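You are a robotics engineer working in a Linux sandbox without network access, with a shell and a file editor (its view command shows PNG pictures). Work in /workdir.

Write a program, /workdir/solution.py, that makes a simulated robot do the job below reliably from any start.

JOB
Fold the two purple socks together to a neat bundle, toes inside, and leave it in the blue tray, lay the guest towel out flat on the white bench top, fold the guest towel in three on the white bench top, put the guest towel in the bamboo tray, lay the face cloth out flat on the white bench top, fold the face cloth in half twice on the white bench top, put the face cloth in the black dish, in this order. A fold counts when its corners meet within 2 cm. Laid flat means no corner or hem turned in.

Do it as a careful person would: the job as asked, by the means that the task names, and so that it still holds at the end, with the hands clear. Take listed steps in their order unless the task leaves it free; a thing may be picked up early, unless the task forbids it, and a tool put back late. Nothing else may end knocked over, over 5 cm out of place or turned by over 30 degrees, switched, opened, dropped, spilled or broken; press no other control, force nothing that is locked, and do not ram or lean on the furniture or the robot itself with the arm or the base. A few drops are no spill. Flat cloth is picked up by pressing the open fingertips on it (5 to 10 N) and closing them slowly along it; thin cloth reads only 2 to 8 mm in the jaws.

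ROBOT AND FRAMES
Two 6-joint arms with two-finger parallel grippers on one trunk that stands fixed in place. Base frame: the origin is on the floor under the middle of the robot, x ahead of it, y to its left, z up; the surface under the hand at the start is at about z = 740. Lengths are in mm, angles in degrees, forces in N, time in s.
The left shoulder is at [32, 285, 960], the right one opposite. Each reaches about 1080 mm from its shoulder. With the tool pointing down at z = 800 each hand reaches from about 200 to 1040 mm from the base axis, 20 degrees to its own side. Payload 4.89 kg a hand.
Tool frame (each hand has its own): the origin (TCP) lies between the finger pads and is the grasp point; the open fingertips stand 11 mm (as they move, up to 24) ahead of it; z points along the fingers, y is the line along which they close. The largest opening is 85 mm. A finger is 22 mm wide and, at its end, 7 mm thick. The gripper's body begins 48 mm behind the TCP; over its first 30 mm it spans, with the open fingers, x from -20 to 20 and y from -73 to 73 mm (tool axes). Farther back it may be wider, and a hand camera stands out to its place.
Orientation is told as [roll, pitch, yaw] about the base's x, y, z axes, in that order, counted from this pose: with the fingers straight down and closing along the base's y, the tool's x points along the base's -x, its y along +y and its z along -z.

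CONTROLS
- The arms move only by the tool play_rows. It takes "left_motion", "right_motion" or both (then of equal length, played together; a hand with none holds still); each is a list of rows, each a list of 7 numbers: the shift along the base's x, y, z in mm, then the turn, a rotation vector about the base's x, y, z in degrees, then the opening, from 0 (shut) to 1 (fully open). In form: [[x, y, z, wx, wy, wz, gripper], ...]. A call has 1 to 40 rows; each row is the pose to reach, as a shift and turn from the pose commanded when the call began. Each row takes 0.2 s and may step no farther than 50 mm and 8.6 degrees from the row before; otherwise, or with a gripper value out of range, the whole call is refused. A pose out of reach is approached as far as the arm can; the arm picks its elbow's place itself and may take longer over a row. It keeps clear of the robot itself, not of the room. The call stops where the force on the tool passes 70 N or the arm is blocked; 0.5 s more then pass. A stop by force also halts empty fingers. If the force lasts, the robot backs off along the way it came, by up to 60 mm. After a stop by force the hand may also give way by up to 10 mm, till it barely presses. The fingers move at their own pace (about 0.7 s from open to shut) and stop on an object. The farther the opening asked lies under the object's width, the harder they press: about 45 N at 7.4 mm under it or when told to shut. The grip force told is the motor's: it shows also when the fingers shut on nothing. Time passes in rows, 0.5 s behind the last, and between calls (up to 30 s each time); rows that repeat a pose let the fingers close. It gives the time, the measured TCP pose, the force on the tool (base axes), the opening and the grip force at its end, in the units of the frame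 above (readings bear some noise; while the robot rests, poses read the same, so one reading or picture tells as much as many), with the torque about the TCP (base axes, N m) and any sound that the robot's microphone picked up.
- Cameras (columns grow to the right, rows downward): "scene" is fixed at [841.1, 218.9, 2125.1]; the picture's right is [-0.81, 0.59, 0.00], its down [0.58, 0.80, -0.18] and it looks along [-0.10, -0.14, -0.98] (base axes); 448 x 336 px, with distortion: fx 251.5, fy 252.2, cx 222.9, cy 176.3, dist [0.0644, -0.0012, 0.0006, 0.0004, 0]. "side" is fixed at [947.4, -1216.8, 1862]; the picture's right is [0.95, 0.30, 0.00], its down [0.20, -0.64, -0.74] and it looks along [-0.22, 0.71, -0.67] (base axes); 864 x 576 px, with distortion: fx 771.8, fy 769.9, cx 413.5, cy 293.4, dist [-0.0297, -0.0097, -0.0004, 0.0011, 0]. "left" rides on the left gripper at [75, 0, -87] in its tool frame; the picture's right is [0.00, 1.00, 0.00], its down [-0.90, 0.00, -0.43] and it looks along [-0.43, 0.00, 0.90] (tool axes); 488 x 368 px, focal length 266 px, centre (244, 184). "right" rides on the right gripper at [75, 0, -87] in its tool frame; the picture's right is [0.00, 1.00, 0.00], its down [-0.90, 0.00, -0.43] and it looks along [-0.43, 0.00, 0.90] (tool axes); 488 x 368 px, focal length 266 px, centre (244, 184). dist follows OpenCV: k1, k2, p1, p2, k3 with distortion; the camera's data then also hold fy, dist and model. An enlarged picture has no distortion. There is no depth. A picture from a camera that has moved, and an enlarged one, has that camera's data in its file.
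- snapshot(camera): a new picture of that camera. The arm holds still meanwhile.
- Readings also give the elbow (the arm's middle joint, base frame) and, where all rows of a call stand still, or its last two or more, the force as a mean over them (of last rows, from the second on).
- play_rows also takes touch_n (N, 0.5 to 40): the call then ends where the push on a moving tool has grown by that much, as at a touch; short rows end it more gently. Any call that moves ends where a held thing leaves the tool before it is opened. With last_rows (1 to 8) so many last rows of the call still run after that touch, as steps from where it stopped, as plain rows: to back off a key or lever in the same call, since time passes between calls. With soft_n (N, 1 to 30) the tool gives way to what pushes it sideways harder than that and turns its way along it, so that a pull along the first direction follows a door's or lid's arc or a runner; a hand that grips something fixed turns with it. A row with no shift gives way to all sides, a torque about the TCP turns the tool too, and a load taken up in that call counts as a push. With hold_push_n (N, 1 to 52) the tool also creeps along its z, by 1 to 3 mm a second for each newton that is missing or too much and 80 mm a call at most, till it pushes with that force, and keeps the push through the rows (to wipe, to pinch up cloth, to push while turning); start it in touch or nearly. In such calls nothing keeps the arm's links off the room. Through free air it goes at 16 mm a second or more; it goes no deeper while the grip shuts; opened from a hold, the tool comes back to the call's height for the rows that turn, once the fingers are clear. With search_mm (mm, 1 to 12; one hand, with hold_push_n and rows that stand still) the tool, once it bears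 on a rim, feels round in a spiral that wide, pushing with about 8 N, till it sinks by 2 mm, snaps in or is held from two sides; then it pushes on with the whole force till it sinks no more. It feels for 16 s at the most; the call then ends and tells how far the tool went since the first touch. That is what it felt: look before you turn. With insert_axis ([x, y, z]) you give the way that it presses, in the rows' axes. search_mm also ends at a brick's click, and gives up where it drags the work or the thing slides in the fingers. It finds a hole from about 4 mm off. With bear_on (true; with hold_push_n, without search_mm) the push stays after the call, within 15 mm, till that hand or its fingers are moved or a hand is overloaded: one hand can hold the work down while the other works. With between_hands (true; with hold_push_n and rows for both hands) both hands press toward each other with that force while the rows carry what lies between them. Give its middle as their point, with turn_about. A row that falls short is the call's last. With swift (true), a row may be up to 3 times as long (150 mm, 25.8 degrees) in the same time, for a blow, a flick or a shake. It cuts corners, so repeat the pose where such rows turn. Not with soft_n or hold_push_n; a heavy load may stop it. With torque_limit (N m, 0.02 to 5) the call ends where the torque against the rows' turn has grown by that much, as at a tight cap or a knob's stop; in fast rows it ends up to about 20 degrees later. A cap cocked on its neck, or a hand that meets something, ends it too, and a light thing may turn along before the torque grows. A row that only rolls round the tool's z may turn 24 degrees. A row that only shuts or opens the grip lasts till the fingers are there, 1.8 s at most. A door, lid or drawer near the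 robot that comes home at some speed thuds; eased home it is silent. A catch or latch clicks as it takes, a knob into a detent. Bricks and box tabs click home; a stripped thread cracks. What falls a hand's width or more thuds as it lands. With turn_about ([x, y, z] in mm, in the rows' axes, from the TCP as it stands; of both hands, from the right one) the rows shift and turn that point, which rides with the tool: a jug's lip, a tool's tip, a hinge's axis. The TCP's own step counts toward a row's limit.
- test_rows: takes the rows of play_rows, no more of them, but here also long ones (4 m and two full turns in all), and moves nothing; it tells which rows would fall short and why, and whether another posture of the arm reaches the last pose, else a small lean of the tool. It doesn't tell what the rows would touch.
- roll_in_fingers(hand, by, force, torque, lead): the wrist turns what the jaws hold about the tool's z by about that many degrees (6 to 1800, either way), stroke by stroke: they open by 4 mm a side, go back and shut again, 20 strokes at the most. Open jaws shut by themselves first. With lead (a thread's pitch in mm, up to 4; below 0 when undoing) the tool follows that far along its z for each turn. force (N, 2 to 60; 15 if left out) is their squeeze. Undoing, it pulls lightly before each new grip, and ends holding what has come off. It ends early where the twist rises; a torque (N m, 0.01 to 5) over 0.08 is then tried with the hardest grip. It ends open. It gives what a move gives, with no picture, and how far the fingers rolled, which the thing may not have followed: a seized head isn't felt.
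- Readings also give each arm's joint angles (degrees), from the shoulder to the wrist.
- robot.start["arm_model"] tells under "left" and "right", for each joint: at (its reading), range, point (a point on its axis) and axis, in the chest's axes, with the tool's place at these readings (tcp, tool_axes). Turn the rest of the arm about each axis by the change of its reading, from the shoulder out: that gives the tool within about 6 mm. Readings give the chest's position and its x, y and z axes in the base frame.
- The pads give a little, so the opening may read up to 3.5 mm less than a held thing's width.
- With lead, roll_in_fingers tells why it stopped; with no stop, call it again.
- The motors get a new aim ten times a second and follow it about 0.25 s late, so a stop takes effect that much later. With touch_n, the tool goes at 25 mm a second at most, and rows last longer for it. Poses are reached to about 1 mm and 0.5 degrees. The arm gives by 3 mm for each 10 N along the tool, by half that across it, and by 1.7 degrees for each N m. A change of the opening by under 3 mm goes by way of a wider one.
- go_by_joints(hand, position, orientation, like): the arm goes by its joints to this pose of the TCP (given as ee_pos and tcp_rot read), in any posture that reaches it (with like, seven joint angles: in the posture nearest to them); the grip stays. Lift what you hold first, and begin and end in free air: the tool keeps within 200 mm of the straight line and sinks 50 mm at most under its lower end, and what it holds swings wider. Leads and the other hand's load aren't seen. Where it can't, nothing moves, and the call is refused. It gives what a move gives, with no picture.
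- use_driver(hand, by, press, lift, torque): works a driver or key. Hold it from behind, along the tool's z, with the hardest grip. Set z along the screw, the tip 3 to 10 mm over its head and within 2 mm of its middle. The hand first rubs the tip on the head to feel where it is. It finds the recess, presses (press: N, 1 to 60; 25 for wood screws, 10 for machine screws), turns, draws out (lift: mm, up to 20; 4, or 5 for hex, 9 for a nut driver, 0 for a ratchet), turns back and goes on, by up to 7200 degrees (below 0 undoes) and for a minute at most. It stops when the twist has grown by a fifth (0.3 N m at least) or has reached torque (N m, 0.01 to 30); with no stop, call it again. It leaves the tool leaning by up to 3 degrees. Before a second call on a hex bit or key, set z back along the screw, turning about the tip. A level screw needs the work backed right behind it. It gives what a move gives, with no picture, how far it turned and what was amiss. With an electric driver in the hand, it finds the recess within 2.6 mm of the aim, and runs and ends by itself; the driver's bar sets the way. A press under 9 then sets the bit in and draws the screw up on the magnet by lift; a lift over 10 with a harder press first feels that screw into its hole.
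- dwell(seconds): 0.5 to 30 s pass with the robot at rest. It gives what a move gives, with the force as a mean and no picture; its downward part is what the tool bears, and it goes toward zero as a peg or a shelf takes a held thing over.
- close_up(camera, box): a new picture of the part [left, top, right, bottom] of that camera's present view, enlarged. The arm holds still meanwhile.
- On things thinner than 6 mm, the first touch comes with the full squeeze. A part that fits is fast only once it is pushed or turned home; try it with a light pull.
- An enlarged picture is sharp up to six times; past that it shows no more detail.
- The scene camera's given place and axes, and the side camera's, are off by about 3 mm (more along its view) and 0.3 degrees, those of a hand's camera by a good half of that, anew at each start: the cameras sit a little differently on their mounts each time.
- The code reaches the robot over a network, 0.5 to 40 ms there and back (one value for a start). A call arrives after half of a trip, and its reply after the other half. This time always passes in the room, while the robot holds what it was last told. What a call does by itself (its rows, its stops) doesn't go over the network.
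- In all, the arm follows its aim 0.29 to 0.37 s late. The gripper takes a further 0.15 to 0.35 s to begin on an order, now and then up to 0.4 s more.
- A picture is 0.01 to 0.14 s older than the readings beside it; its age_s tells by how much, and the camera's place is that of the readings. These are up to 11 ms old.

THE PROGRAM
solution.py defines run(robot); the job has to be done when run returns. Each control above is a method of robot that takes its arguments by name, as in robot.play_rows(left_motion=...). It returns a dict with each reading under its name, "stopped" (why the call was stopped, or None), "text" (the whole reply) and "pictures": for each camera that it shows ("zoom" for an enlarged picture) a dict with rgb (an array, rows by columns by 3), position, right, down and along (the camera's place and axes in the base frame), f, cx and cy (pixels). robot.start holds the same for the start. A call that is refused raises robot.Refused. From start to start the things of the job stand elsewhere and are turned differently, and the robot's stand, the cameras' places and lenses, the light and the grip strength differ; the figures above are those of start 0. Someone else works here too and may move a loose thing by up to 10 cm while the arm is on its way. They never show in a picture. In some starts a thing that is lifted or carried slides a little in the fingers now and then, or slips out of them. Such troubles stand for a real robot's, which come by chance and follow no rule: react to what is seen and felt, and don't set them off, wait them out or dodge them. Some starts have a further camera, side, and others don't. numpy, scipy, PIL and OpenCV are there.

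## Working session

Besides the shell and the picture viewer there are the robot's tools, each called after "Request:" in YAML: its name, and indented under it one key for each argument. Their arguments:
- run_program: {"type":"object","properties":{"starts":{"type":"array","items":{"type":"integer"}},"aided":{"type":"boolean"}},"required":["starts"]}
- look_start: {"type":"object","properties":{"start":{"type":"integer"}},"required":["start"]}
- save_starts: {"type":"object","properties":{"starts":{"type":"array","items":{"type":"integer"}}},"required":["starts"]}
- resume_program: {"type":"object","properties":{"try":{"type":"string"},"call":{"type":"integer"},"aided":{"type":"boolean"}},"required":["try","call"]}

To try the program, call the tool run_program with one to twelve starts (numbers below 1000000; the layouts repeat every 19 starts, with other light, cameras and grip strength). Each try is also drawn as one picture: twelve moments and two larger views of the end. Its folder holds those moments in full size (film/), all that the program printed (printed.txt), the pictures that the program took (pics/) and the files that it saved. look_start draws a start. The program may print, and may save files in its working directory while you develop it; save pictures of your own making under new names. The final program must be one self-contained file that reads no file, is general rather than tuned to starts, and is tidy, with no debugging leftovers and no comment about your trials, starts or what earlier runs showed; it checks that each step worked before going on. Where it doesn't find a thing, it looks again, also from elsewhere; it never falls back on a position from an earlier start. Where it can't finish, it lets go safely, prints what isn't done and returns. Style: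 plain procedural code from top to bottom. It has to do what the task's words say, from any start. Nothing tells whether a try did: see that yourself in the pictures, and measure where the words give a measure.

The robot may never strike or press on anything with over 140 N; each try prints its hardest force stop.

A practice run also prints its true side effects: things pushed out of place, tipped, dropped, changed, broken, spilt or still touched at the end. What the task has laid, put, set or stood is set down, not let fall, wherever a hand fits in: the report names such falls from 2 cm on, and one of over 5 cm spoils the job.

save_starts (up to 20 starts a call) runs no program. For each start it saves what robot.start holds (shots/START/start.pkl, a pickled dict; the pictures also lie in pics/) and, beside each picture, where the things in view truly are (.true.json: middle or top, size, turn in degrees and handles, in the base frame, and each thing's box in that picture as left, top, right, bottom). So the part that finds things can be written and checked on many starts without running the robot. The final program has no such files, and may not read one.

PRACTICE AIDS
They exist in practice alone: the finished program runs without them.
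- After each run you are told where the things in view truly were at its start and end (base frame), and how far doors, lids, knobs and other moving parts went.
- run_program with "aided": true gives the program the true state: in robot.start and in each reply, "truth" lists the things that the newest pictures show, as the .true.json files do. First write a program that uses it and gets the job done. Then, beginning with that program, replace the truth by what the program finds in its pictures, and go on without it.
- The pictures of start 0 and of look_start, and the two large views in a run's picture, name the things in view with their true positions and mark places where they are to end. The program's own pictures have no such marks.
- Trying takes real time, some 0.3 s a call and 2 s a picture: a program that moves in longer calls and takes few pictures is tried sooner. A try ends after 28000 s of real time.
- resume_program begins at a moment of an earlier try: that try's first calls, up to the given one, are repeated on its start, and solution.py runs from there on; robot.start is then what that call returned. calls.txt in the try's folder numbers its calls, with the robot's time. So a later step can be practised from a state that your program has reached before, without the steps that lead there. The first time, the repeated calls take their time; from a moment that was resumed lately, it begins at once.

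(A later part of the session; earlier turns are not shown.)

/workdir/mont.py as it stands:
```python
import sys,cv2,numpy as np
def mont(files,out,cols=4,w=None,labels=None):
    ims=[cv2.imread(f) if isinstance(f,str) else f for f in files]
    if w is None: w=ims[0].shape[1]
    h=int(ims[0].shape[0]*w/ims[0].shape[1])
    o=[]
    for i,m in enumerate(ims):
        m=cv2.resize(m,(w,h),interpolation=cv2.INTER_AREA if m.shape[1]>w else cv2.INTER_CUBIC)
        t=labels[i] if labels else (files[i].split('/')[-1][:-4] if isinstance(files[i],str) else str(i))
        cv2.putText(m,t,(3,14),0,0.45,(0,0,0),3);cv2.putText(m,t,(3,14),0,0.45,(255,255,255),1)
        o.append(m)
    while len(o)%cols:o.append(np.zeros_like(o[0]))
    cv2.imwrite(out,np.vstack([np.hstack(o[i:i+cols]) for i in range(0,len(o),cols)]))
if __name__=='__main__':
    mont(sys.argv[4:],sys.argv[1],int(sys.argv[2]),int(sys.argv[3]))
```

```bash
cd /workdir; cat > kin.py <<'E'
"""offline arm model for planning"""
import pickle,numpy as np
from scipy.spatial.transform import Rotation as Rot
AM=pickle.load(open('/workdir/shots/0/start.pkl','rb'))['arm_model']
R0=np.diag([-1.,1,-1]); IDX=[0,1,3,4,5,6]
def orient(r=0,p=0,y=0): return Rot.from_euler('xyz',[r,p,y],degrees=True).as_matrix()@R0
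def fk(h,q):
    m=AM[h];R=np.eye(3);t=np.array([0,0,960.]);P=[];A=[]
    for i,a in zip(IDX,q):
        p=np.array(m['point'][i]);ax=np.array(m['axis'][i]);ax=ax/np.linalg.norm(ax)
        P.append(R@p+t);A.append(R@ax)
        Ri=Rot.from_rotvec(ax*np.radians(a-m['at'][i])).as_matrix()
        t=t+R@(p-Ri@p);R=R@Ri
    return R@np.array(m['tcp'])+t,R@np.array(m['tool_axes']).T,np.array(P),np.array(A)
def home(h): return np.array([AM[h]['at'][i] for i in IDX])
def ik(h,p,R,q=None,n=12):
    q=home(h) if q is None else np.array(q,float)
    lo,hi=np.array([AM[h]['range'][i] for i in IDX]).T
    p0,Ra,_,_=fk(h,q);w=Rot.from_matrix(R@Ra.T).as_rotvec()
    for s in list(np.linspace(0,1,n+1)[1:])+[1]*6:
        pt=p0+(np.array(p)-p0)*s;Rt=Rot.from_rotvec(w*s).as_matrix()@Ra
        for _ in range(3):
            pc,Rc,P,A=fk(h,q)
            J=np.vstack([np.cross(A,pc-P).T,A.T*300])
            e=np.r_[pt-pc,Rot.from_matrix(Rt@Rc.T).as_rotvec()*300]
            dq=np.degrees(np.linalg.solve(J.T@J+np.eye(6)*50,J.T@e))
            q=np.clip(q+np.clip(dq,-15,15),lo,hi)
    return q,np.linalg.norm(e)
def body(h,q):
    p,R,P,A=fk(h,q);inw=(P[4]-P[3]);inw/=np.linalg.norm(inw);d5=(P[5]-100*R[:,2]-P[4]);d5/=np.linalg.norm(d5)
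    w3=P[4]+100*d5
    B={'elbow':(P[2]-inw*15,60),'elbow2':(P[2]+inw*150,62),'w1':(P[3]-inw*15,45),'w2':(P[4]-d5*12,45),'w3':(w3-R[:,2]*12,45),'fl':(P[5],42),'grip':(p-R[:,2]*100,45),'cam':(p+R@[75,0,-95],25)}
    for k in (.25,.5,.75):B['fa%d'%(k*100)]=(P[2]*(1-k)+P[3]*k,42)
    return B
def boxd(c,lo,hi): return np.linalg.norm(np.maximum(0,np.maximum(np.array(lo)-c,c-np.array(hi))))
OBS={'wall':([-2000,640,0],[2000,900,3000]),'handle':([305,585,995],[465,660,1040]),'cab':([960,-570,1360],[1400,660,2500]),'bench':([583,-562,0],[1293,650,740]),'basket':([600,-560,700],[1050,-200,805]),'trays':([618,225,700],[1060,610,772])}
def clear(h,q):
    return sorted((round(boxd(c,*o)-r),n,on) for n,(c,r) in body(h,q).items() for on,o in OBS.items())[:2]
def rep(h,p,R,via=None):
    q=None
    if via is not None: q,_=ik(h,p,via)
    q,e=ik(h,p,R,q);print(h,p,'err',round(e,1),q.round(),clear(h,q));return q
E
python3 -c "
from kin import *
for r in (0,15,25,35): rep('left',[716,524,780],orient(r,0,0))
for r in (0,15,25): rep('left',[941,442,770],orient(r,0,0))
for x in (1040,1060,1080):
  for p in (30,40,50): rep('left',[x,135,755],orient(0,p,-179),via=orient(0,0,-100))
"
cat > src/core.py <<'E'
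import time
import numpy as np
import cv2
from scipy.spatial.transform import Rotation as Rot

HANDS = ('left', 'right')
R0 = np.diag([-1.0, 1.0, -1.0])
S = {}

def orient(roll=0, pitch=0, yaw=0):
    return Rot.from_euler('xyz', [roll, pitch, yaw], degrees=True).as_matrix() @ R0

def tool(yaw=0, lean=0, toward=0):
    a = np.radians(toward)
    return Rot.from_rotvec(np.radians(lean) * np.array([np.sin(a), -np.cos(a), 0])).as_matrix() @ orient(0, 0, yaw)

def note(r):
    S['r'] = r
    if 'truth' in r and r['truth']: S['truth'] = r['truth']
    return r

def pos(h):
    return np.array(S['r'][h + '_ee_pos'], float)

def rot(h):
    return orient(*S['r'][h + '_tcp_rot'])

def width(h):
    return S['r'][h + '_width']

def begin(robot):
    S['robot'] = robot
    note(robot.start)
    S['t0'] = time.time()
    S['g'] = {h: (min(1, robot.start[h + '_width'] / 85) if robot.start[h + '_grasp_force'] < 10 else 0.0) for h in HANDS}

def path(ways, step=45, turn=8, **kw):
    """ways: list of {hand: (pos, R, grip)}; None keeps."""
    hands = [h for h in HANDS if any(h in w for w in ways)]
    cur = {h: (pos(h), rot(h), S['g'][h]) for h in hands}
    poses = []
    for w in ways:
        nxt = {h: tuple(c if n is None else n for c, n in zip(cur[h], w.get(h, (None,) * 3))) for h in hands}
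        d = {h: np.array(nxt[h][0], float) - cur[h][0] for h in hands}
        a = {h: Rot.from_matrix(nxt[h][1] @ cur[h][1].T).as_rotvec() for h in hands}
        n = max(1, *[int(np.ceil(max(np.linalg.norm(d[h]) / w.get('step', step), np.degrees(np.linalg.norm(a[h])) / turn))) for h in hands])
        for i in range(1, n + 1):
            poses.append({h: (cur[h][0] + d[h] * i / n, Rot.from_rotvec(a[h] * i / n).as_matrix() @ cur[h][1], nxt[h][2]) for h in hands})
        cur = poses[-1]
    base = {h: (pos(h), rot(h)) for h in hands}
    while poses:
        k = 0
        while k < min(40, len(poses)) and all(Rot.from_matrix(poses[k][h][1] @ base[h][1].T).magnitude() < 3 for h in hands):
            k += 1
        part, poses = poses[:k], poses[k:]
        args = {h + '_motion': [[*map(float, q[h][0] - base[h][0]), *map(float, Rot.from_matrix(q[h][1] @ base[h][1].T).as_rotvec(degrees=True)), float(q[h][2])] for q in part] for h in hands}
        r = note(S['robot'].play_rows(**args, **kw))
        for h in hands:
            S['g'][h] = part[-1][h][2]
        base = {h: part[-1][h][:2] for h in hands}
        extra = [l for l in r['text'].split('\n') if not l.startswith(('time_s', 'left_', 'right_', 'chest', 'left joints', 'right joints'))]
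        if extra and not (kw.get('touch_n') and r['stopped']): print('   !', extra)
        if r['stopped']:
            break
    return r

def move(left=None, right=None, **kw):
    return path([{h: g for h, g in (('left', left), ('right', right)) if g is not None}], **kw)

def mv(h, p=None, R=None, g=None, **kw):
    return path([{h: (p, R, g)}], **kw)

def show(tag=''):
    r = S['r']
    print(tag, 't', r['time_s'], 'real', round(time.time() - S['t0']), *[f"| {h[0]} {r[h + '_ee_pos']} {r[h + '_tcp_rot']} F{r[h + '_wrist_force']} w{r[h + '_width']}" for h in HANDS])

def snap(cam):
    r = S['robot'].snapshot(camera=cam)
    if r.get('truth'): S['truth'] = r['truth']
    return r['pictures'][cam]

def zoom(cam, box):
    r = S['robot'].close_up(camera=cam, box=[int(b) for b in box])
    if r.get('truth'): S['truth'] = r['truth']
    return r['pictures']['zoom']

def true(name):
    t = S['truth']
    t = t['things'] if isinstance(t, dict) else t
    return [x for x in t if x['name'] == name]

def project(c, P):
    d = np.asarray(P, float) - c['position']
    z = d @ c['along']
    x, y = d @ c['right'] / z, d @ c['down'] / z
    if 'dist' in c:
        k1, k2, p1, p2, k3 = c['dist']
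        r2 = x * x + y * y
        k = 1 + r2 * (k1 + r2 * (k2 + r2 * k3))
        x, y = x * k + 2 * p1 * x * y + p2 * (r2 + 2 * x * x), y * k + p1 * (r2 + 2 * y * y) + 2 * p2 * x * y
    return np.stack([c['cx'] + c['f'] * x, c['cy'] + c.get('fy', c['f']) * y], -1)

def view(cam, lo=(560, -260, 740), hi=(1120, 260, 800)):
    c = S['robot'].start['pictures'].get(cam) or S.get(cam) or S.setdefault(cam, snap(cam))
    uv = project(c, [[x, y, z] for x in (lo[0], hi[0]) for y in (lo[1], hi[1]) for z in (lo[2], hi[2])])
    H, W = c['rgb'].shape[:2]
    return zoom(cam, [*np.maximum(uv.min(0), 0), *np.minimum(uv.max(0), [W, H])])

def pinch(goals, g=0.45, push=7, z=742):
    """goals: {hand: (xy, R)}"""
    path([{h: ([p[0], p[1], z + 75], R, g) for h, (p, R) in goals.items()}, {h: ([p[0], p[1], z + 30], R, g) for h, (p, R) in goals.items()}])
    for h, (p, R) in goals.items():
        mv(h, [p[0], p[1], z - 10], touch_n=3, step=10)
        show('  touch')
        note(S['robot'].play_rows(**{h + '_motion': [[0, 0, 0, 0, 0, 0, float(x)] for x in [g, g * .66, g * .33, 0, 0]]}, hold_push_n=push))
        S['g'][h] = 0
        show('  pinch')
E
cat src/core.py > solution.py; cat >> solution.py <<'E'
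def run(robot):
    begin(robot)
    socks=sorted(true('purple sock'),key=lambda s:s['centre'][0]); tw=true('guest towel')[0]; fc=true('face cloth')[0]
    # socks out of the way
    for s in socks:
        c=np.array(s['corners']); ends=c[np.argsort(-c[:,1])[:2]].mean(0); m=np.array(s['centre'])
        p=ends+(m-ends)/np.linalg.norm(m-ends)*50
        R=tool(0,0,0)
        pinch({'left':(p,R)})
        path([{'left':([p[0],p[1],1000],None,0)},{'left':([900,400,1150],tool(0,20,45),0)},{'left':([930,420,830],None,0)},{'left':(None,None,1)},{'left':(None,None,1)},{'left':([800,300,1000],tool(),1)}])
        show('sock')
    c=np.array(tw['corners'][3],float); m=np.array(tw['centre'],float)
    d=(m-c)[:2]; d/=np.linalg.norm(d); p=c[:2]+d*15
    path([{'right':([p[0],p[1],900],tool(),.4),'left':([600,300,1000],None,None)}])
    snap('right')
    pinch({'right':(p,tool())},g=.4,z=747)
    snap('right')
    path([{'right':([p[0],p[1],1200],None,0)},{'right':([620,-200,1400],tool(0,60,0),0)},{'right':([620,-20,1400],None,0)}],step=35); show('lifted')
    mv('left',[600,330,1150],tool(90,45,-90),1); show('left')
    snap('left'); snap('side'); print(true('guest towel'))
    note(robot.dwell(seconds=2)); show('dwell')
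    snap('left'); print(true('guest towel'))
E
```

```text
left [716, 524, 780] err 0.0 [-21.  39.  95. 133.  90. -21.] [(-27, 'w1', 'wall'), (16, 'fa75', 'wall')]
left [716, 524, 780] err 0.0 [-15.  40.  96. 140. 104. -16.] [(23, 'w1', 'wall'), (39, 'fa75', 'handle')]
left [716, 524, 780] err 0.0 [-12.  41.  97. 143. 114. -13.] [(54, 'grip', 'trays'), (55, 'w1', 'wall')]
left [716, 524, 780] err 0.0 [ -9.  43.  97. 146. 125. -11.] [(45, 'grip', 'trays'), (61, 'cam', 'trays')]
left [941, 442, 770] err 0.0 [-10.  68.  38. 106.  90. -10.] [(31, 'w1', 'wall'), (53, 'grip', 'trays')]
left [941, 442, 770] err 0.0 [ -6.  69.  38. 108. 105.  -6.] [(50, 'grip', 'trays'), (65, 'cam', 'trays')]
left [941, 442, 770] err 0.0 [ -4.  70.  37. 109. 115.  -4.] [(44, 'grip', 'trays'), (59, 'cam', 'trays')]
left [1040, 135, 755] err 687.0 [   9.   67.   98.  -66.   89. -175.] [(-6, 'w1', 'bench'), (9, 'w2', 'bench')]
left [1040, 135, 755] err 635.6 [  10.   73.   89.  -66.   94. -175.] [(-40, 'w1', 'bench'), (-22, 'w2', 'bench')]
left [1040, 135, 755] err 590.4 [  11.   80.   79.  -66.   98. -175.] [(-45, 'w1', 'bench'), (-45, 'w2', 'bench')]
left [1060, 135, 755] err 695.8 [   9.   69.   95.  -66.   88. -175.] [(-22, 'w1', 'bench'), (-7, 'w2', 'bench')]
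left [1060, 135, 755] err 646.2 [  10.   75.   86.  -66.   93. -175.] [(-45, 'w1', 'bench'), (-38, 'w2', 'bench')]
left [1060, 135, 755] err 603.0 [  10.   83.   75.  -66.   97. -175.] [(-45, 'w1', 'bench'), (-45, 'w2', 'bench')]
left [1080, 135, 755] err 718.0 [  11.   73.   90.  -66.  101. -169.] [(-35, 'w1', 'bench'), (-16, 'w2', 'bench')]
left [1080, 135, 755] err 662.8 [   9.   79.   81.  -66.   97. -166.] [(-45, 'w1', 'bench'), (-45, 'w2', 'bench')]
left [1080, 135, 755] err 20.6 [  10.   99.    2.  148.   99. -173.] [(6, 'w1', 'trays'), (18, 'grip', 'bench')]
```

Request:
run_program:
  starts: [0,2,3,6]
  aided: true

```text
start 0: the program ran to its end; ended at 56 s after 20 calls; force stops 0; side effects: guest towel is still touched; picture: runs/003_start0/film.png
truly, at the start (base frame, mm): sock tray top [716.0, 524.0, 745.0], turned -87.0 degrees; purple sock middle [669.0, -16.0, 742.0]; purple sock middle [927.0, -29.0, 742.0]; guest towel middle [737.0, -423.0, 777.0]; white bench top top [938.0, 33.0, 740.0], turned -90.0 degrees; bath tray top [941.0, 442.0, 745.0], turned -89.0 degrees; face cloth middle [854.0, -410.0, 767.0]; cloth dish top [708.0, 313.0, 745.0], turned -90.0 degrees; brown laundry basket middle [771.0, -367.0, 772.0], turned -90.0 degrees; black dish middle [708.0, 313.0, 751.0], turned -90.0 degrees
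truly, at the end (base frame, mm): sock tray top [716.0, 524.0, 745.0], turned -87.0 degrees; purple sock middle [955.0, 403.0, 757.0]; purple sock middle [916.0, -5.0, 745.0]; guest towel middle [662.0, -29.0, 1179.0]; white bench top top [938.0, 33.0, 740.0], turned -90.0 degrees; bath tray top [941.0, 442.0, 745.0], turned -89.0 degrees; face cloth middle [853.0, -409.0, 766.0]; cloth dish top [708.0, 313.0, 745.0], turned -90.0 degrees; black dish middle [708.0, 313.0, 751.0], turned -90.0 degrees; room door lever middle [399.0, 672.0, 1021.0], turned to -0.0 degrees (shut 0.0, open 40.0)
truly, parts that move: room door lever turns from 0 (shut) to 40 (open) degrees: -0 at the start, -0 to -0 on the way, -0 at the end
  touch t 3.6 real 8 | l [653.8, 120.7, 765.4] [0.0, 0.0, 0.0] F[-0.2, -0.8, 1.9] w37.9 | r [609.1, -424.6, 1060.2] [0.0, 0.0, 0.0] F[-0.5, -0.4, 0.5] w85.1
  pinch t 11.2 real 44 | l [654.5, 121.0, 766.3] [0.3, -0.2, 0.0] F[0.1, 1.1, 7.1] w3.9 | r [608.9, -424.6, 1060.3] [0.0, 0.0, 0.0] F[0.7, 0.8, 0.4] w85.1
sock t 19.1 real 68 | l [799.7, 301.7, 999.5] [-0.1, -0.1, -0.2] F[1.0, 0.4, -0.3] w84.8 | r [609.2, -424.5, 1060.2] [0.0, 0.0, 0.0] F[-0.7, -0.5, 0.4] w85.1
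   ! ['left hand out of reach, approached as far as the arm can: row 7 (row 7: joint 3 at its end (1 is at the shoulder); short by 16.0 mm and 0.0 degrees)']
  touch t 24.8 real 78 | l [930.7, 111.8, 765.4] [-0.2, 0.2, 0.4] F[0.4, 0.7, 1.5] w38.6 | r [609.0, -424.6, 1060.2] [0.0, 0.0, 0.0] F[0.0, 0.6, -1.2] w85.1
  pinch t 32.3 real 113 | l [930.4, 112.1, 766.5] [-0.5, 0.0, 0.4] F[-2.4, -0.1, 6.5] w4.2 | r [608.8, -424.7, 1060.3] [0.0, 0.0, 0.0] F[-0.5, 0.0, -0.8] w85.1
   ! ['left hand out of reach, approached as far as the arm can: row 2 (row 2: joint 3 at its end (1 is at the shoulder); short by 30.0 mm and 0.0 degrees)']
sock t 33.3 real 123 | l [929.0, 110.0, 811.6] [-0.5, -0.1, 0.4] F[-0.6, -0.8, 0.3] w4.2 | r [608.9, -424.7, 1060.2] [0.0, 0.0, 0.0] F[0.2, -1.1, -0.2] w85.1
  touch t 39.6 real 143 | l [601.2, 300.5, 998.9] [-0.3, -0.2, 0.3] F[0.0, 0.3, 0.0] w85.0 | r [661.7, -369.4, 770.4] [0.0, 0.0, 0.0] F[-0.2, -0.7, 3.0] w34.4
  pinch t 43.5 real 163 | l [601.2, 300.5, 999.0] [-0.3, -0.2, 0.3] F[-0.5, -0.3, 0.2] w85.0 | r [662.3, -369.1, 771.2] [0.0, -0.4, 0.0] F[1.2, 1.5, 7.0] w3.6
lifted t 49.6 real 192 | l [601.2, 300.3, 999.0] [-0.3, -0.2, 0.3] F[0.5, 1.4, -0.5] w85.0 | r [617.9, -21.0, 1397.0] [0.1, -59.8, -0.1] F[0.4, 0.5, 0.0] w3.3
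left t 53.0 real 204 | l [600.6, 328.9, 1148.8] [0.0, 45.0, 90.0] F[0.5, -0.3, 0.3] w85.0 | r [618.2, -20.8, 1396.5] [0.1, -59.8, -0.1] F[-0.3, -0.1, -0.3] w3.3
[{'name': 'guest towel', 'centre': [662.0, -28.0, 1178.0], 'corners': [[708.0, -84.0, 1043.0], [729.0, -21.0, 947.0], [636.0, 33.0, 1184.0], [605.0, -92.0, 1149.0]], 'top_z': 1410.0}]
dwell t 55.6 real 216 | l [600.7, 328.9, 1148.8] [0.0, 45.0, 89.9] F[0.3, -0.5, 0.7] w85.0 | r [618.1, -20.8, 1396.6] [0.1, -59.8, -0.1] F[-0.4, -0.3, -1.2] w3.3
[{'name': 'guest towel', 'centre': [662.0, -29.0, 1179.0], 'corners': [[708.0, -90.0, 1044.0], [718.0, -8.0, 959.0], [632.0, 35.0, 1185.0], [604.0, -92.0, 1149.0]], 'top_z': 1410.0}]

start 2: the program ran to its end; ended at 49 s after 20 calls; force stops 0; side effects: guest towel is still touched; picture: runs/003_start2/film.png
truly, at the start (base frame, mm): sock tray top [708.0, 523.0, 745.0], turned -92.0 degrees; purple sock middle [928.0, -9.0, 742.0]; purple sock middle [718.0, 14.0, 742.0]; guest towel middle [757.0, -446.0, 777.0]; white bench top top [938.0, 33.0, 740.0], turned -90.0 degrees; bath tray top [935.0, 418.0, 745.0], turned -87.0 degrees; face cloth middle [873.0, -430.0, 767.0]; cloth dish top [708.0, 313.0, 745.0], turned -90.0 degrees; brown laundry basket middle [790.0, -389.0, 772.0], turned -89.0 degrees; black dish middle [708.0, 313.0, 751.0], turned -90.0 degrees
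truly, at the end (base frame, mm): sock tray top [708.0, 523.0, 745.0], turned -92.0 degrees; purple sock middle [937.0, 404.0, 784.0]; purple sock middle [944.0, 412.0, 759.0]; guest towel middle [658.0, -19.0, 1168.0]; white bench top top [938.0, 33.0, 740.0], turned -90.0 degrees; face cloth middle [873.0, -430.0, 766.0]; cloth dish top [708.0, 313.0, 745.0], turned -90.0 degrees; room door lever middle [399.0, 672.0, 1021.0], turned to -0.0 degrees (shut 0.0, open 40.0); black dish middle [708.0, 313.0, 751.0], turned -90.0 degrees
truly, parts that move: room door lever turns from 0 (shut) to 40 (open) degrees: -0 at the start, -0 to -0 on the way, -0 at the end
  touch t 3.3 real 8 | l [677.9, 136.5, 765.1] [0.0, 0.0, 0.0] F[0.2, -0.4, 2.0] w37.9 | r [639.5, -426.3, 1044.3] [0.0, 0.0, 0.0] F[-0.5, -0.3, 0.0] w85.0
  pinch t 6.7 real 23 | l [678.0, 136.7, 766.2] [-0.1, -0.1, 0.0] F[0.6, -0.7, 7.3] w3.7 | r [639.4, -426.3, 1044.3] [0.0, 0.0, 0.0] F[-1.2, -0.3, 0.6] w85.0
sock t 14.5 real 52 | l [798.9, 299.0, 996.9] [0.3, -0.2, -0.2] F[0.3, -1.3, 0.3] w85.0 | r [639.6, -426.3, 1044.2] [0.0, 0.0, 0.0] F[0.5, -0.2, 0.1] w85.0
  touch t 18.1 real 60 | l [880.3, 111.5, 765.6] [-0.4, 0.1, 0.4] F[0.6, -0.7, 1.2] w38.3 | r [639.6, -426.3, 1044.4] [0.0, 0.0, 0.0] F[0.4, 0.1, 0.0] w85.0
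  pinch t 21.4 real 74 | l [880.6, 111.7, 766.2] [-0.5, 0.1, 0.4] F[0.2, -1.6, 7.6] w3.5 | r [639.4, -426.4, 1044.5] [0.0, 0.0, 0.0] F[-0.4, 0.3, -0.7] w85.0
sock t 29.0 real 107 | l [799.9, 299.0, 996.2] [0.2, 0.0, -0.3] F[0.5, -0.7, 0.2] w85.2 | r [639.8, -426.2, 1044.2] [0.0, 0.0, 0.0] F[-0.7, -0.3, 0.6] w85.0
  touch t 34.0 real 119 | l [600.3, 300.9, 1000.9] [0.1, 0.2, -0.3] F[0.3, 0.2, -0.4] w85.2 | r [679.9, -392.6, 770.2] [0.2, -0.1, 0.0] F[-0.3, -0.4, 2.1] w33.6
  pinch t 36.8 real 132 | l [600.2, 300.9, 1001.0] [0.1, 0.1, -0.3] F[0.1, 0.6, -0.3] w85.2 | r [680.3, -392.9, 770.9] [0.2, -0.1, 0.0] F[0.6, 1.1, 7.5] w4.3
lifted t 43.0 real 163 | l [600.3, 300.8, 1000.9] [0.1, 0.2, -0.3] F[-0.3, 0.0, 0.8] w85.2 | r [619.0, -18.5, 1396.9] [-0.3, -59.9, 0.1] F[-0.5, -0.7, -0.1] w4.3
left t 46.2 real 175 | l [600.8, 330.0, 1150.2] [-0.1, 45.1, 89.9] F[0.2, -0.3, 0.0] w85.2 | r [619.4, -18.7, 1396.6] [-0.2, -59.9, 0.1] F[0.8, 0.5, -0.4] w4.3
[{'name': 'guest towel', 'centre': [658.0, -18.0, 1167.0], 'corners': [[645.0, -89.0, 1030.0], [725.0, -37.0, 955.0], [645.0, 50.0, 1011.0], [573.0, -9.0, 1031.0]], 'top_z': 1409.0}]
dwell t 48.8 real 188 | l [600.6, 330.0, 1150.4] [-0.1, 45.0, 89.9] F[0.2, -0.1, 0.1] w85.2 | r [619.2, -18.8, 1396.8] [-0.2, -59.9, 0.1] F[0.4, -0.2, -1.2] w3.8
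[{'name': 'guest towel', 'centre': [658.0, -19.0, 1168.0], 'corners': [[648.0, -91.0, 1031.0], [726.0, -37.0, 955.0], [644.0, 49.0, 1011.0], [576.0, -15.0, 1031.0]], 'top_z': 1409.0}]

start 3: the program ran to its end; ended at 56 s after 20 calls; force stops 0; side effects: guest towel is still touched; picture: runs/003_start3/film.png
truly, at the start (base frame, mm): sock tray top [698.0, 516.0, 745.0], turned -89.0 degrees; purple sock middle [717.0, -13.0, 742.0]; purple sock middle [878.0, -21.0, 743.0]; guest towel middle [808.0, -447.0, 777.0]; white bench top top [938.0, 33.0, 740.0], turned -90.0 degrees; bath tray top [937.0, 427.0, 745.0], turned -87.0 degrees; face cloth middle [925.0, -433.0, 767.0]; cloth dish top [708.0, 313.0, 745.0], turned -90.0 degrees; black dish middle [708.0, 313.0, 751.0], turned -90.0 degrees; brown laundry basket middle [842.0, -391.0, 772.0], turned -90.0 degrees
truly, at the end (base frame, mm): sock tray top [698.0, 516.0, 745.0], turned -89.0 degrees; purple sock middle [945.0, 408.0, 762.0]; purple sock middle [882.0, 35.0, 746.0]; guest towel middle [664.0, -19.0, 1168.0]; white bench top top [938.0, 33.0, 740.0], turned -90.0 degrees; bath tray top [937.0, 427.0, 745.0], turned -87.0 degrees; face cloth middle [925.0, -433.0, 766.0]; cloth dish top [708.0, 313.0, 745.0], turned -90.0 degrees; room door lever middle [399.0, 672.0, 1021.0], turned to -0.0 degrees (shut 0.0, open 40.0); black dish middle [708.0, 313.0, 751.0], turned -90.0 degrees
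truly, parts that move: room door lever turns from 0 (shut) to 40 (open) degrees: -0 at the start, -0 to -0 on the way, -0 at the end
  touch t 3.3 real 8 | l [655.6, 100.0, 765.1] [-0.1, -0.1, 0.0] F[0.5, 0.2, 1.4] w37.9 | r [524.3, -326.2, 1036.7] [0.0, 0.0, 0.0] F[1.0, -0.5, -0.8] w85.3
  pinch t 15.1 real 61 | l [655.3, 100.3, 766.3] [-0.2, -0.2, 0.0] F[0.0, 0.7, 7.5] w3.8 | r [524.1, -326.2, 1036.7] [0.0, 0.0, 0.0] F[0.8, -0.8, -0.9] w85.3
sock t 23.3 real 91 | l [799.6, 301.6, 996.2] [0.5, 0.1, -0.1] F[0.1, -0.1, -0.8] w85.0 | r [524.3, -326.1, 1036.6] [0.0, 0.0, 0.0] F[-0.5, 0.3, 0.1] w85.3
  touch t 26.8 real 100 | l [917.8, 101.3, 765.4] [-0.3, 0.3, 0.0] F[0.2, -0.1, 1.2] w38.0 | r [524.2, -326.1, 1036.7] [0.0, 0.0, 0.0] F[0.4, 0.3, -1.1] w85.3
  pinch t 34.4 real 139 | l [919.0, 101.6, 766.3] [-0.3, 0.0, 0.0] F[1.7, 1.0, 7.1] w4.3 | r [524.1, -326.1, 1036.8] [0.0, 0.0, 0.0] F[-0.5, -0.5, 0.3] w85.3
   ! ['left hand out of reach, approached as far as the arm can: row 4 (row 4: joint 3 at its end (1 is at the shoulder); short by 41.0 mm and 0.0 degrees)']
sock t 35.8 real 146 | l [915.2, 100.8, 878.3] [-0.4, -0.3, 0.0] F[-0.4, -0.4, 0.3] w4.3 | r [524.3, -326.1, 1036.7] [0.0, 0.0, 0.0] F[-0.5, -0.7, 0.5] w85.3
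  touch t 41.1 real 164 | l [599.2, 301.8, 998.1] [-0.4, -0.4, -0.1] F[0.4, -0.2, -0.4] w85.3 | r [732.0, -392.7, 770.5] [0.1, -0.3, 0.0] F[0.6, -0.3, 2.1] w34.3
  pinch t 43.9 real 177 | l [599.1, 301.9, 998.1] [-0.4, -0.4, -0.1] F[-0.2, 0.1, 0.0] w85.3 | r [732.0, -392.2, 771.0] [0.1, -0.3, 0.1] F[0.6, -0.6, 7.3] w4.4
lifted t 50.3 real 204 | l [599.2, 302.2, 997.9] [-0.4, -0.4, 0.0] F[-0.1, -0.1, -0.3] w85.3 | r [620.1, -19.8, 1397.4] [-0.1, -59.9, -0.1] F[-0.6, -0.2, -0.7] w3.8
left t 53.5 real 217 | l [599.8, 329.0, 1150.7] [0.3, 45.0, 90.0] F[-0.4, 0.0, -0.1] w85.3 | r [620.0, -20.2, 1397.5] [-0.1, -59.9, -0.2] F[-0.5, 0.0, -0.4] w3.8
[{'name': 'guest towel', 'centre': [664.0, -16.0, 1168.0], 'corners': [[687.0, -75.0, 1027.0], [736.0, 2.0, 950.0], [618.0, 62.0, 1177.0], [597.0, -60.0, 1125.0]], 'top_z': 1407.0}]
dwell t 56.0 real 227 | l [599.7, 329.0, 1150.7] [0.2, 45.0, 89.9] F[-0.1, -0.2, 0.4] w85.3 | r [620.0, -20.0, 1397.5] [-0.1, -59.9, -0.1] F[0.5, 0.8, -0.5] w3.8
[{'name': 'guest towel', 'centre': [664.0, -19.0, 1168.0], 'corners': [[694.0, -84.0, 1029.0], [732.0, -4.0, 949.0], [615.0, 59.0, 1177.0], [600.0, -66.0, 1125.0]], 'top_z': 1407.0}]

start 6: the program ran to its end; ended at 52 s after 20 calls; force stops 0; side effects: guest towel is still touched; picture: runs/003_start6/film.png
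truly, at the start (base frame, mm): sock tray top [705.0, 520.0, 745.0], turned -89.0 degrees; purple sock middle [878.0, -24.0, 742.0]; purple sock middle [668.0, 25.0, 742.0]; guest towel middle [769.0, -444.0, 777.0]; white bench top top [938.0, 33.0, 740.0], turned -90.0 degrees; bath tray top [932.0, 420.0, 745.0], turned -86.0 degrees; face cloth middle [885.0, -430.0, 767.0]; cloth dish top [708.0, 313.0, 745.0], turned -90.0 degrees; black dish middle [708.0, 313.0, 751.0], turned -90.0 degrees; brown laundry basket middle [803.0, -387.0, 772.0], turned -90.0 degrees
truly, at the end (base frame, mm): sock tray top [705.0, 520.0, 745.0], turned -89.0 degrees; purple sock middle [889.0, 12.0, 746.0]; purple sock middle [925.0, 417.0, 761.0]; guest towel middle [659.0, -20.0, 1166.0]; white bench top top [938.0, 33.0, 740.0], turned -90.0 degrees; bath tray top [932.0, 420.0, 745.0], turned -86.0 degrees; face cloth middle [885.0, -430.0, 766.0]; cloth dish top [708.0, 313.0, 745.0], turned -90.0 degrees; black dish middle [708.0, 313.0, 751.0], turned -90.0 degrees
truly, parts that move: room door lever turns from 0 (shut) to 40 (open) degrees: -0 at the start, -0 to -0 on the way, -0 at the end
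  touch t 3.4 real 7 | l [703.3, 149.8, 765.3] [0.0, 0.0, 0.0] F[0.5, 0.2, 0.9] w38.0 | r [662.7, -322.2, 1079.2] [0.0, 0.0, -0.1] F[0.5, 0.9, 1.3] w85.2
  pinch t 12.0 real 48 | l [703.6, 149.3, 766.3] [-0.1, -0.3, 0.0] F[-1.3, 1.1, 7.3] w4.1 | r [662.6, -322.2, 1079.3] [0.0, 0.0, 0.0] F[-0.4, 0.0, 0.7] w85.2
sock t 19.6 real 72 | l [798.9, 299.8, 996.0] [0.0, 0.0, -0.2] F[0.0, 0.5, -0.5] w85.0 | r [662.9, -322.2, 1079.0] [0.0, 0.0, -0.1] F[-0.2, 0.4, 0.1] w85.2
  touch t 23.1 real 81 | l [919.5, 98.3, 765.4] [0.1, 0.4, 0.3] F[-0.3, 0.7, 1.8] w38.2 | r [662.7, -322.2, 1079.2] [0.0, 0.0, 0.0] F[0.3, 0.2, -0.3] w85.2
  pinch t 30.9 real 119 | l [920.0, 98.2, 766.2] [-0.1, 0.2, 0.3] F[0.0, -1.4, 6.9] w4.0 | r [662.6, -322.2, 1079.3] [0.0, 0.0, 0.0] F[-0.1, 0.0, -0.7] w85.2
   ! ['left hand out of reach, approached as far as the arm can: row 3 (row 3: joint 3 at its end (1 is at the shoulder); short by 30.0 mm and 0.0 degrees)']
sock t 32.1 real 126 | l [918.2, 98.4, 849.2] [-0.2, -0.1, 0.3] F[-0.3, 0.5, 0.8] w4.0 | r [662.7, -322.2, 1079.2] [0.0, 0.0, 0.0] F[-0.1, 0.2, 0.3] w85.2
  touch t 37.5 real 143 | l [598.8, 300.3, 999.5] [-0.1, -0.1, 0.3] F[-0.9, 0.5, 0.1] w85.0 | r [692.9, -389.8, 770.3] [0.0, 0.0, 0.0] F[-0.4, -0.5, 1.5] w34.1
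  pinch t 40.5 real 156 | l [598.7, 300.3, 999.5] [-0.1, -0.1, 0.3] F[-0.8, -0.2, -1.0] w85.0 | r [693.2, -389.5, 770.8] [-0.1, -0.4, 0.0] F[0.4, -0.6, 7.1] w4.3
lifted t 46.7 real 185 | l [598.8, 300.1, 999.6] [0.0, -0.1, 0.3] F[0.2, 0.0, 0.5] w85.0 | r [619.1, -21.6, 1395.7] [0.2, -59.5, -0.1] F[-1.0, -0.5, 0.4] w3.8
left t 49.9 real 197 | l [599.8, 330.6, 1149.9] [-0.1, 45.0, 89.8] F[-0.3, -0.8, 0.2] w85.0 | r [619.3, -21.5, 1395.5] [0.2, -59.4, -0.1] F[-1.1, 0.1, -0.9] w3.8
[{'name': 'guest towel', 'centre': [658.0, -20.0, 1166.0], 'corners': [[668.0, -91.0, 1077.0], [729.0, -6.0, 934.0], [647.0, 62.0, 1027.0], [586.0, -24.0, 1167.0]], 'top_z': 1407.0}]
dwell t 52.5 real 209 | l [599.6, 330.6, 1150.0] [-0.1, 45.0, 89.8] F[0.6, -0.1, 0.0] w85.0 | r [619.2, -21.4, 1395.5] [0.2, -59.4, -0.1] F[0.7, -0.8, -0.5] w3.8
[{'name': 'guest towel', 'centre': [659.0, -20.0, 1166.0], 'corners': [[671.0, -91.0, 1077.0], [731.0, -8.0, 934.0], [652.0, 62.0, 1027.0], [587.0, -25.0, 1167.0]], 'top_z': 1407.0}]
```

```bash
cd /workdir; ls runs; cat runs/*_start2/printed.txt
```

```text
002_start0
003_start0
003_start2
003_start3
003_start6
  touch t 3.3 real 8 | l [677.9, 136.5, 765.1] [0.0, 0.0, 0.0] F[0.2, -0.4, 2.0] w37.9 | r [639.5, -426.3, 1044.3] [0.0, 0.0, 0.0] F[-0.5, -0.3, 0.0] w85.0
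  pinch t 6.7 real 23 | l [678.0, 136.7, 766.2] [-0.1, -0.1, 0.0] F[0.6, -0.7, 7.3] w3.7 | r [639.4, -426.3, 1044.3] [0.0, 0.0, 0.0] F[-1.2, -0.3, 0.6] w85.0
sock t 14.5 real 52 | l [798.9, 299.0, 996.9] [0.3, -0.2, -0.2] F[0.3, -1.3, 0.3] w85.0 | r [639.6, -426.3, 1044.2] [0.0, 0.0, 0.0] F[0.5, -0.2, 0.1] w85.0
  touch t 18.1 real 60 | l [880.3, 111.5, 765.6] [-0.4, 0.1, 0.4] F[0.6, -0.7, 1.2] w38.3 | r [639.6, -426.3, 1044.4] [0.0, 0.0, 0.0] F[0.4, 0.1, 0.0] w85.0
  pinch t 21.4 real 74 | l [880.6, 111.7, 766.2] [-0.5, 0.1, 0.4] F[0.2, -1.6, 7.6] w3.5 | r [639.4, -426.4, 1044.5] [0.0, 0.0, 0.0] F[-0.4, 0.3, -0.7] w85.0
sock t 29.0 real 107 | l [799.9, 299.0, 996.2] [0.2, 0.0, -0.3] F[0.5, -0.7, 0.2] w85.2 | r [639.8, -426.2, 1044.2] [0.0, 0.0, 0.0] F[-0.7, -0.3, 0.6] w85.0
  touch t 34.0 real 119 | l [600.3, 300.9, 1000.9] [0.1, 0.2, -0.3] F[0.3, 0.2, -0.4] w85.2 | r [679.9, -392.6, 770.2] [0.2, -0.1, 0.0] F[-0.3, -0.4, 2.1] w33.6
  pinch t 36.8 real 132 | l [600.2, 300.9, 1001.0] [0.1, 0.1, -0.3] F[0.1, 0.6, -0.3] w85.2 | r [680.3, -392.9, 770.9] [0.2, -0.1, 0.0] F[0.6, 1.1, 7.5] w4.3
lifted t 43.0 real 163 | l [600.3, 300.8, 1000.9] [0.1, 0.2, -0.3] F[-0.3, 0.0, 0.8] w85.2 | r [619.0, -18.5, 1396.9] [-0.3, -59.9, 0.1] F[-0.5, -0.7, -0.1] w4.3
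left t 46.2 real 175 | l [600.8, 330.0, 1150.2] [-0.1, 45.1, 89.9] F[0.2, -0.3, 0.0] w85.2 | r [619.4, -18.7, 1396.6] [-0.2, -59.9, 0.1] F[0.8, 0.5, -0.4] w4.3
[{'name': 'guest towel', 'centre': [658.0, -18.0, 1167.0], 'corners': [[645.0, -89.0, 1030.0], [725.0, -37.0, 955.0], [645.0, 50.0, 1011.0], [573.0, -9.0, 1031.0]], 'top_z': 1409.0}]
dwell t 48.8 real 188 | l [600.6, 330.0, 1150.4] [-0.1, 45.0, 89.9] F[0.2, -0.1, 0.1] w85.2 | r [619.2, -18.8, 1396.8] [-0.2, -59.9, 0.1] F[0.4, -0.2, -1.2] w3.8
[{'name': 'guest towel', 'centre': [658.0, -19.0, 1168.0], 'corners': [[648.0, -91.0, 1031.0], [726.0, -37.0, 955.0], [644.0, 49.0, 1011.0], [576.0, -15.0, 1031.0]], 'top_z': 1409.0}]
```

```bash
cd /workdir; ls runs/003_start2/pics/*.png; python3 - <<'E'
from mont import *
import glob
fs=[]
for s in (0,2,6):
    P=sorted(glob.glob(f'runs/003_start{s}/pics/*.png'))[4:]
    fs+=[P[0],P[1],P[2],P[3]]
mont(fs,'v/a.png',4,480)
E
```

```text
runs/003_start2/pics/000_left.png
runs/003_start2/pics/000_right.png
runs/003_start2/pics/000_scene.png
runs/003_start2/pics/000_side.png
runs/003_start2/pics/014_right.png
runs/003_start2/pics/019_right.png
runs/003_start2/pics/023_left.png
runs/003_start2/pics/024_side.png
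runs/003_start2/pics/027_left.png
```

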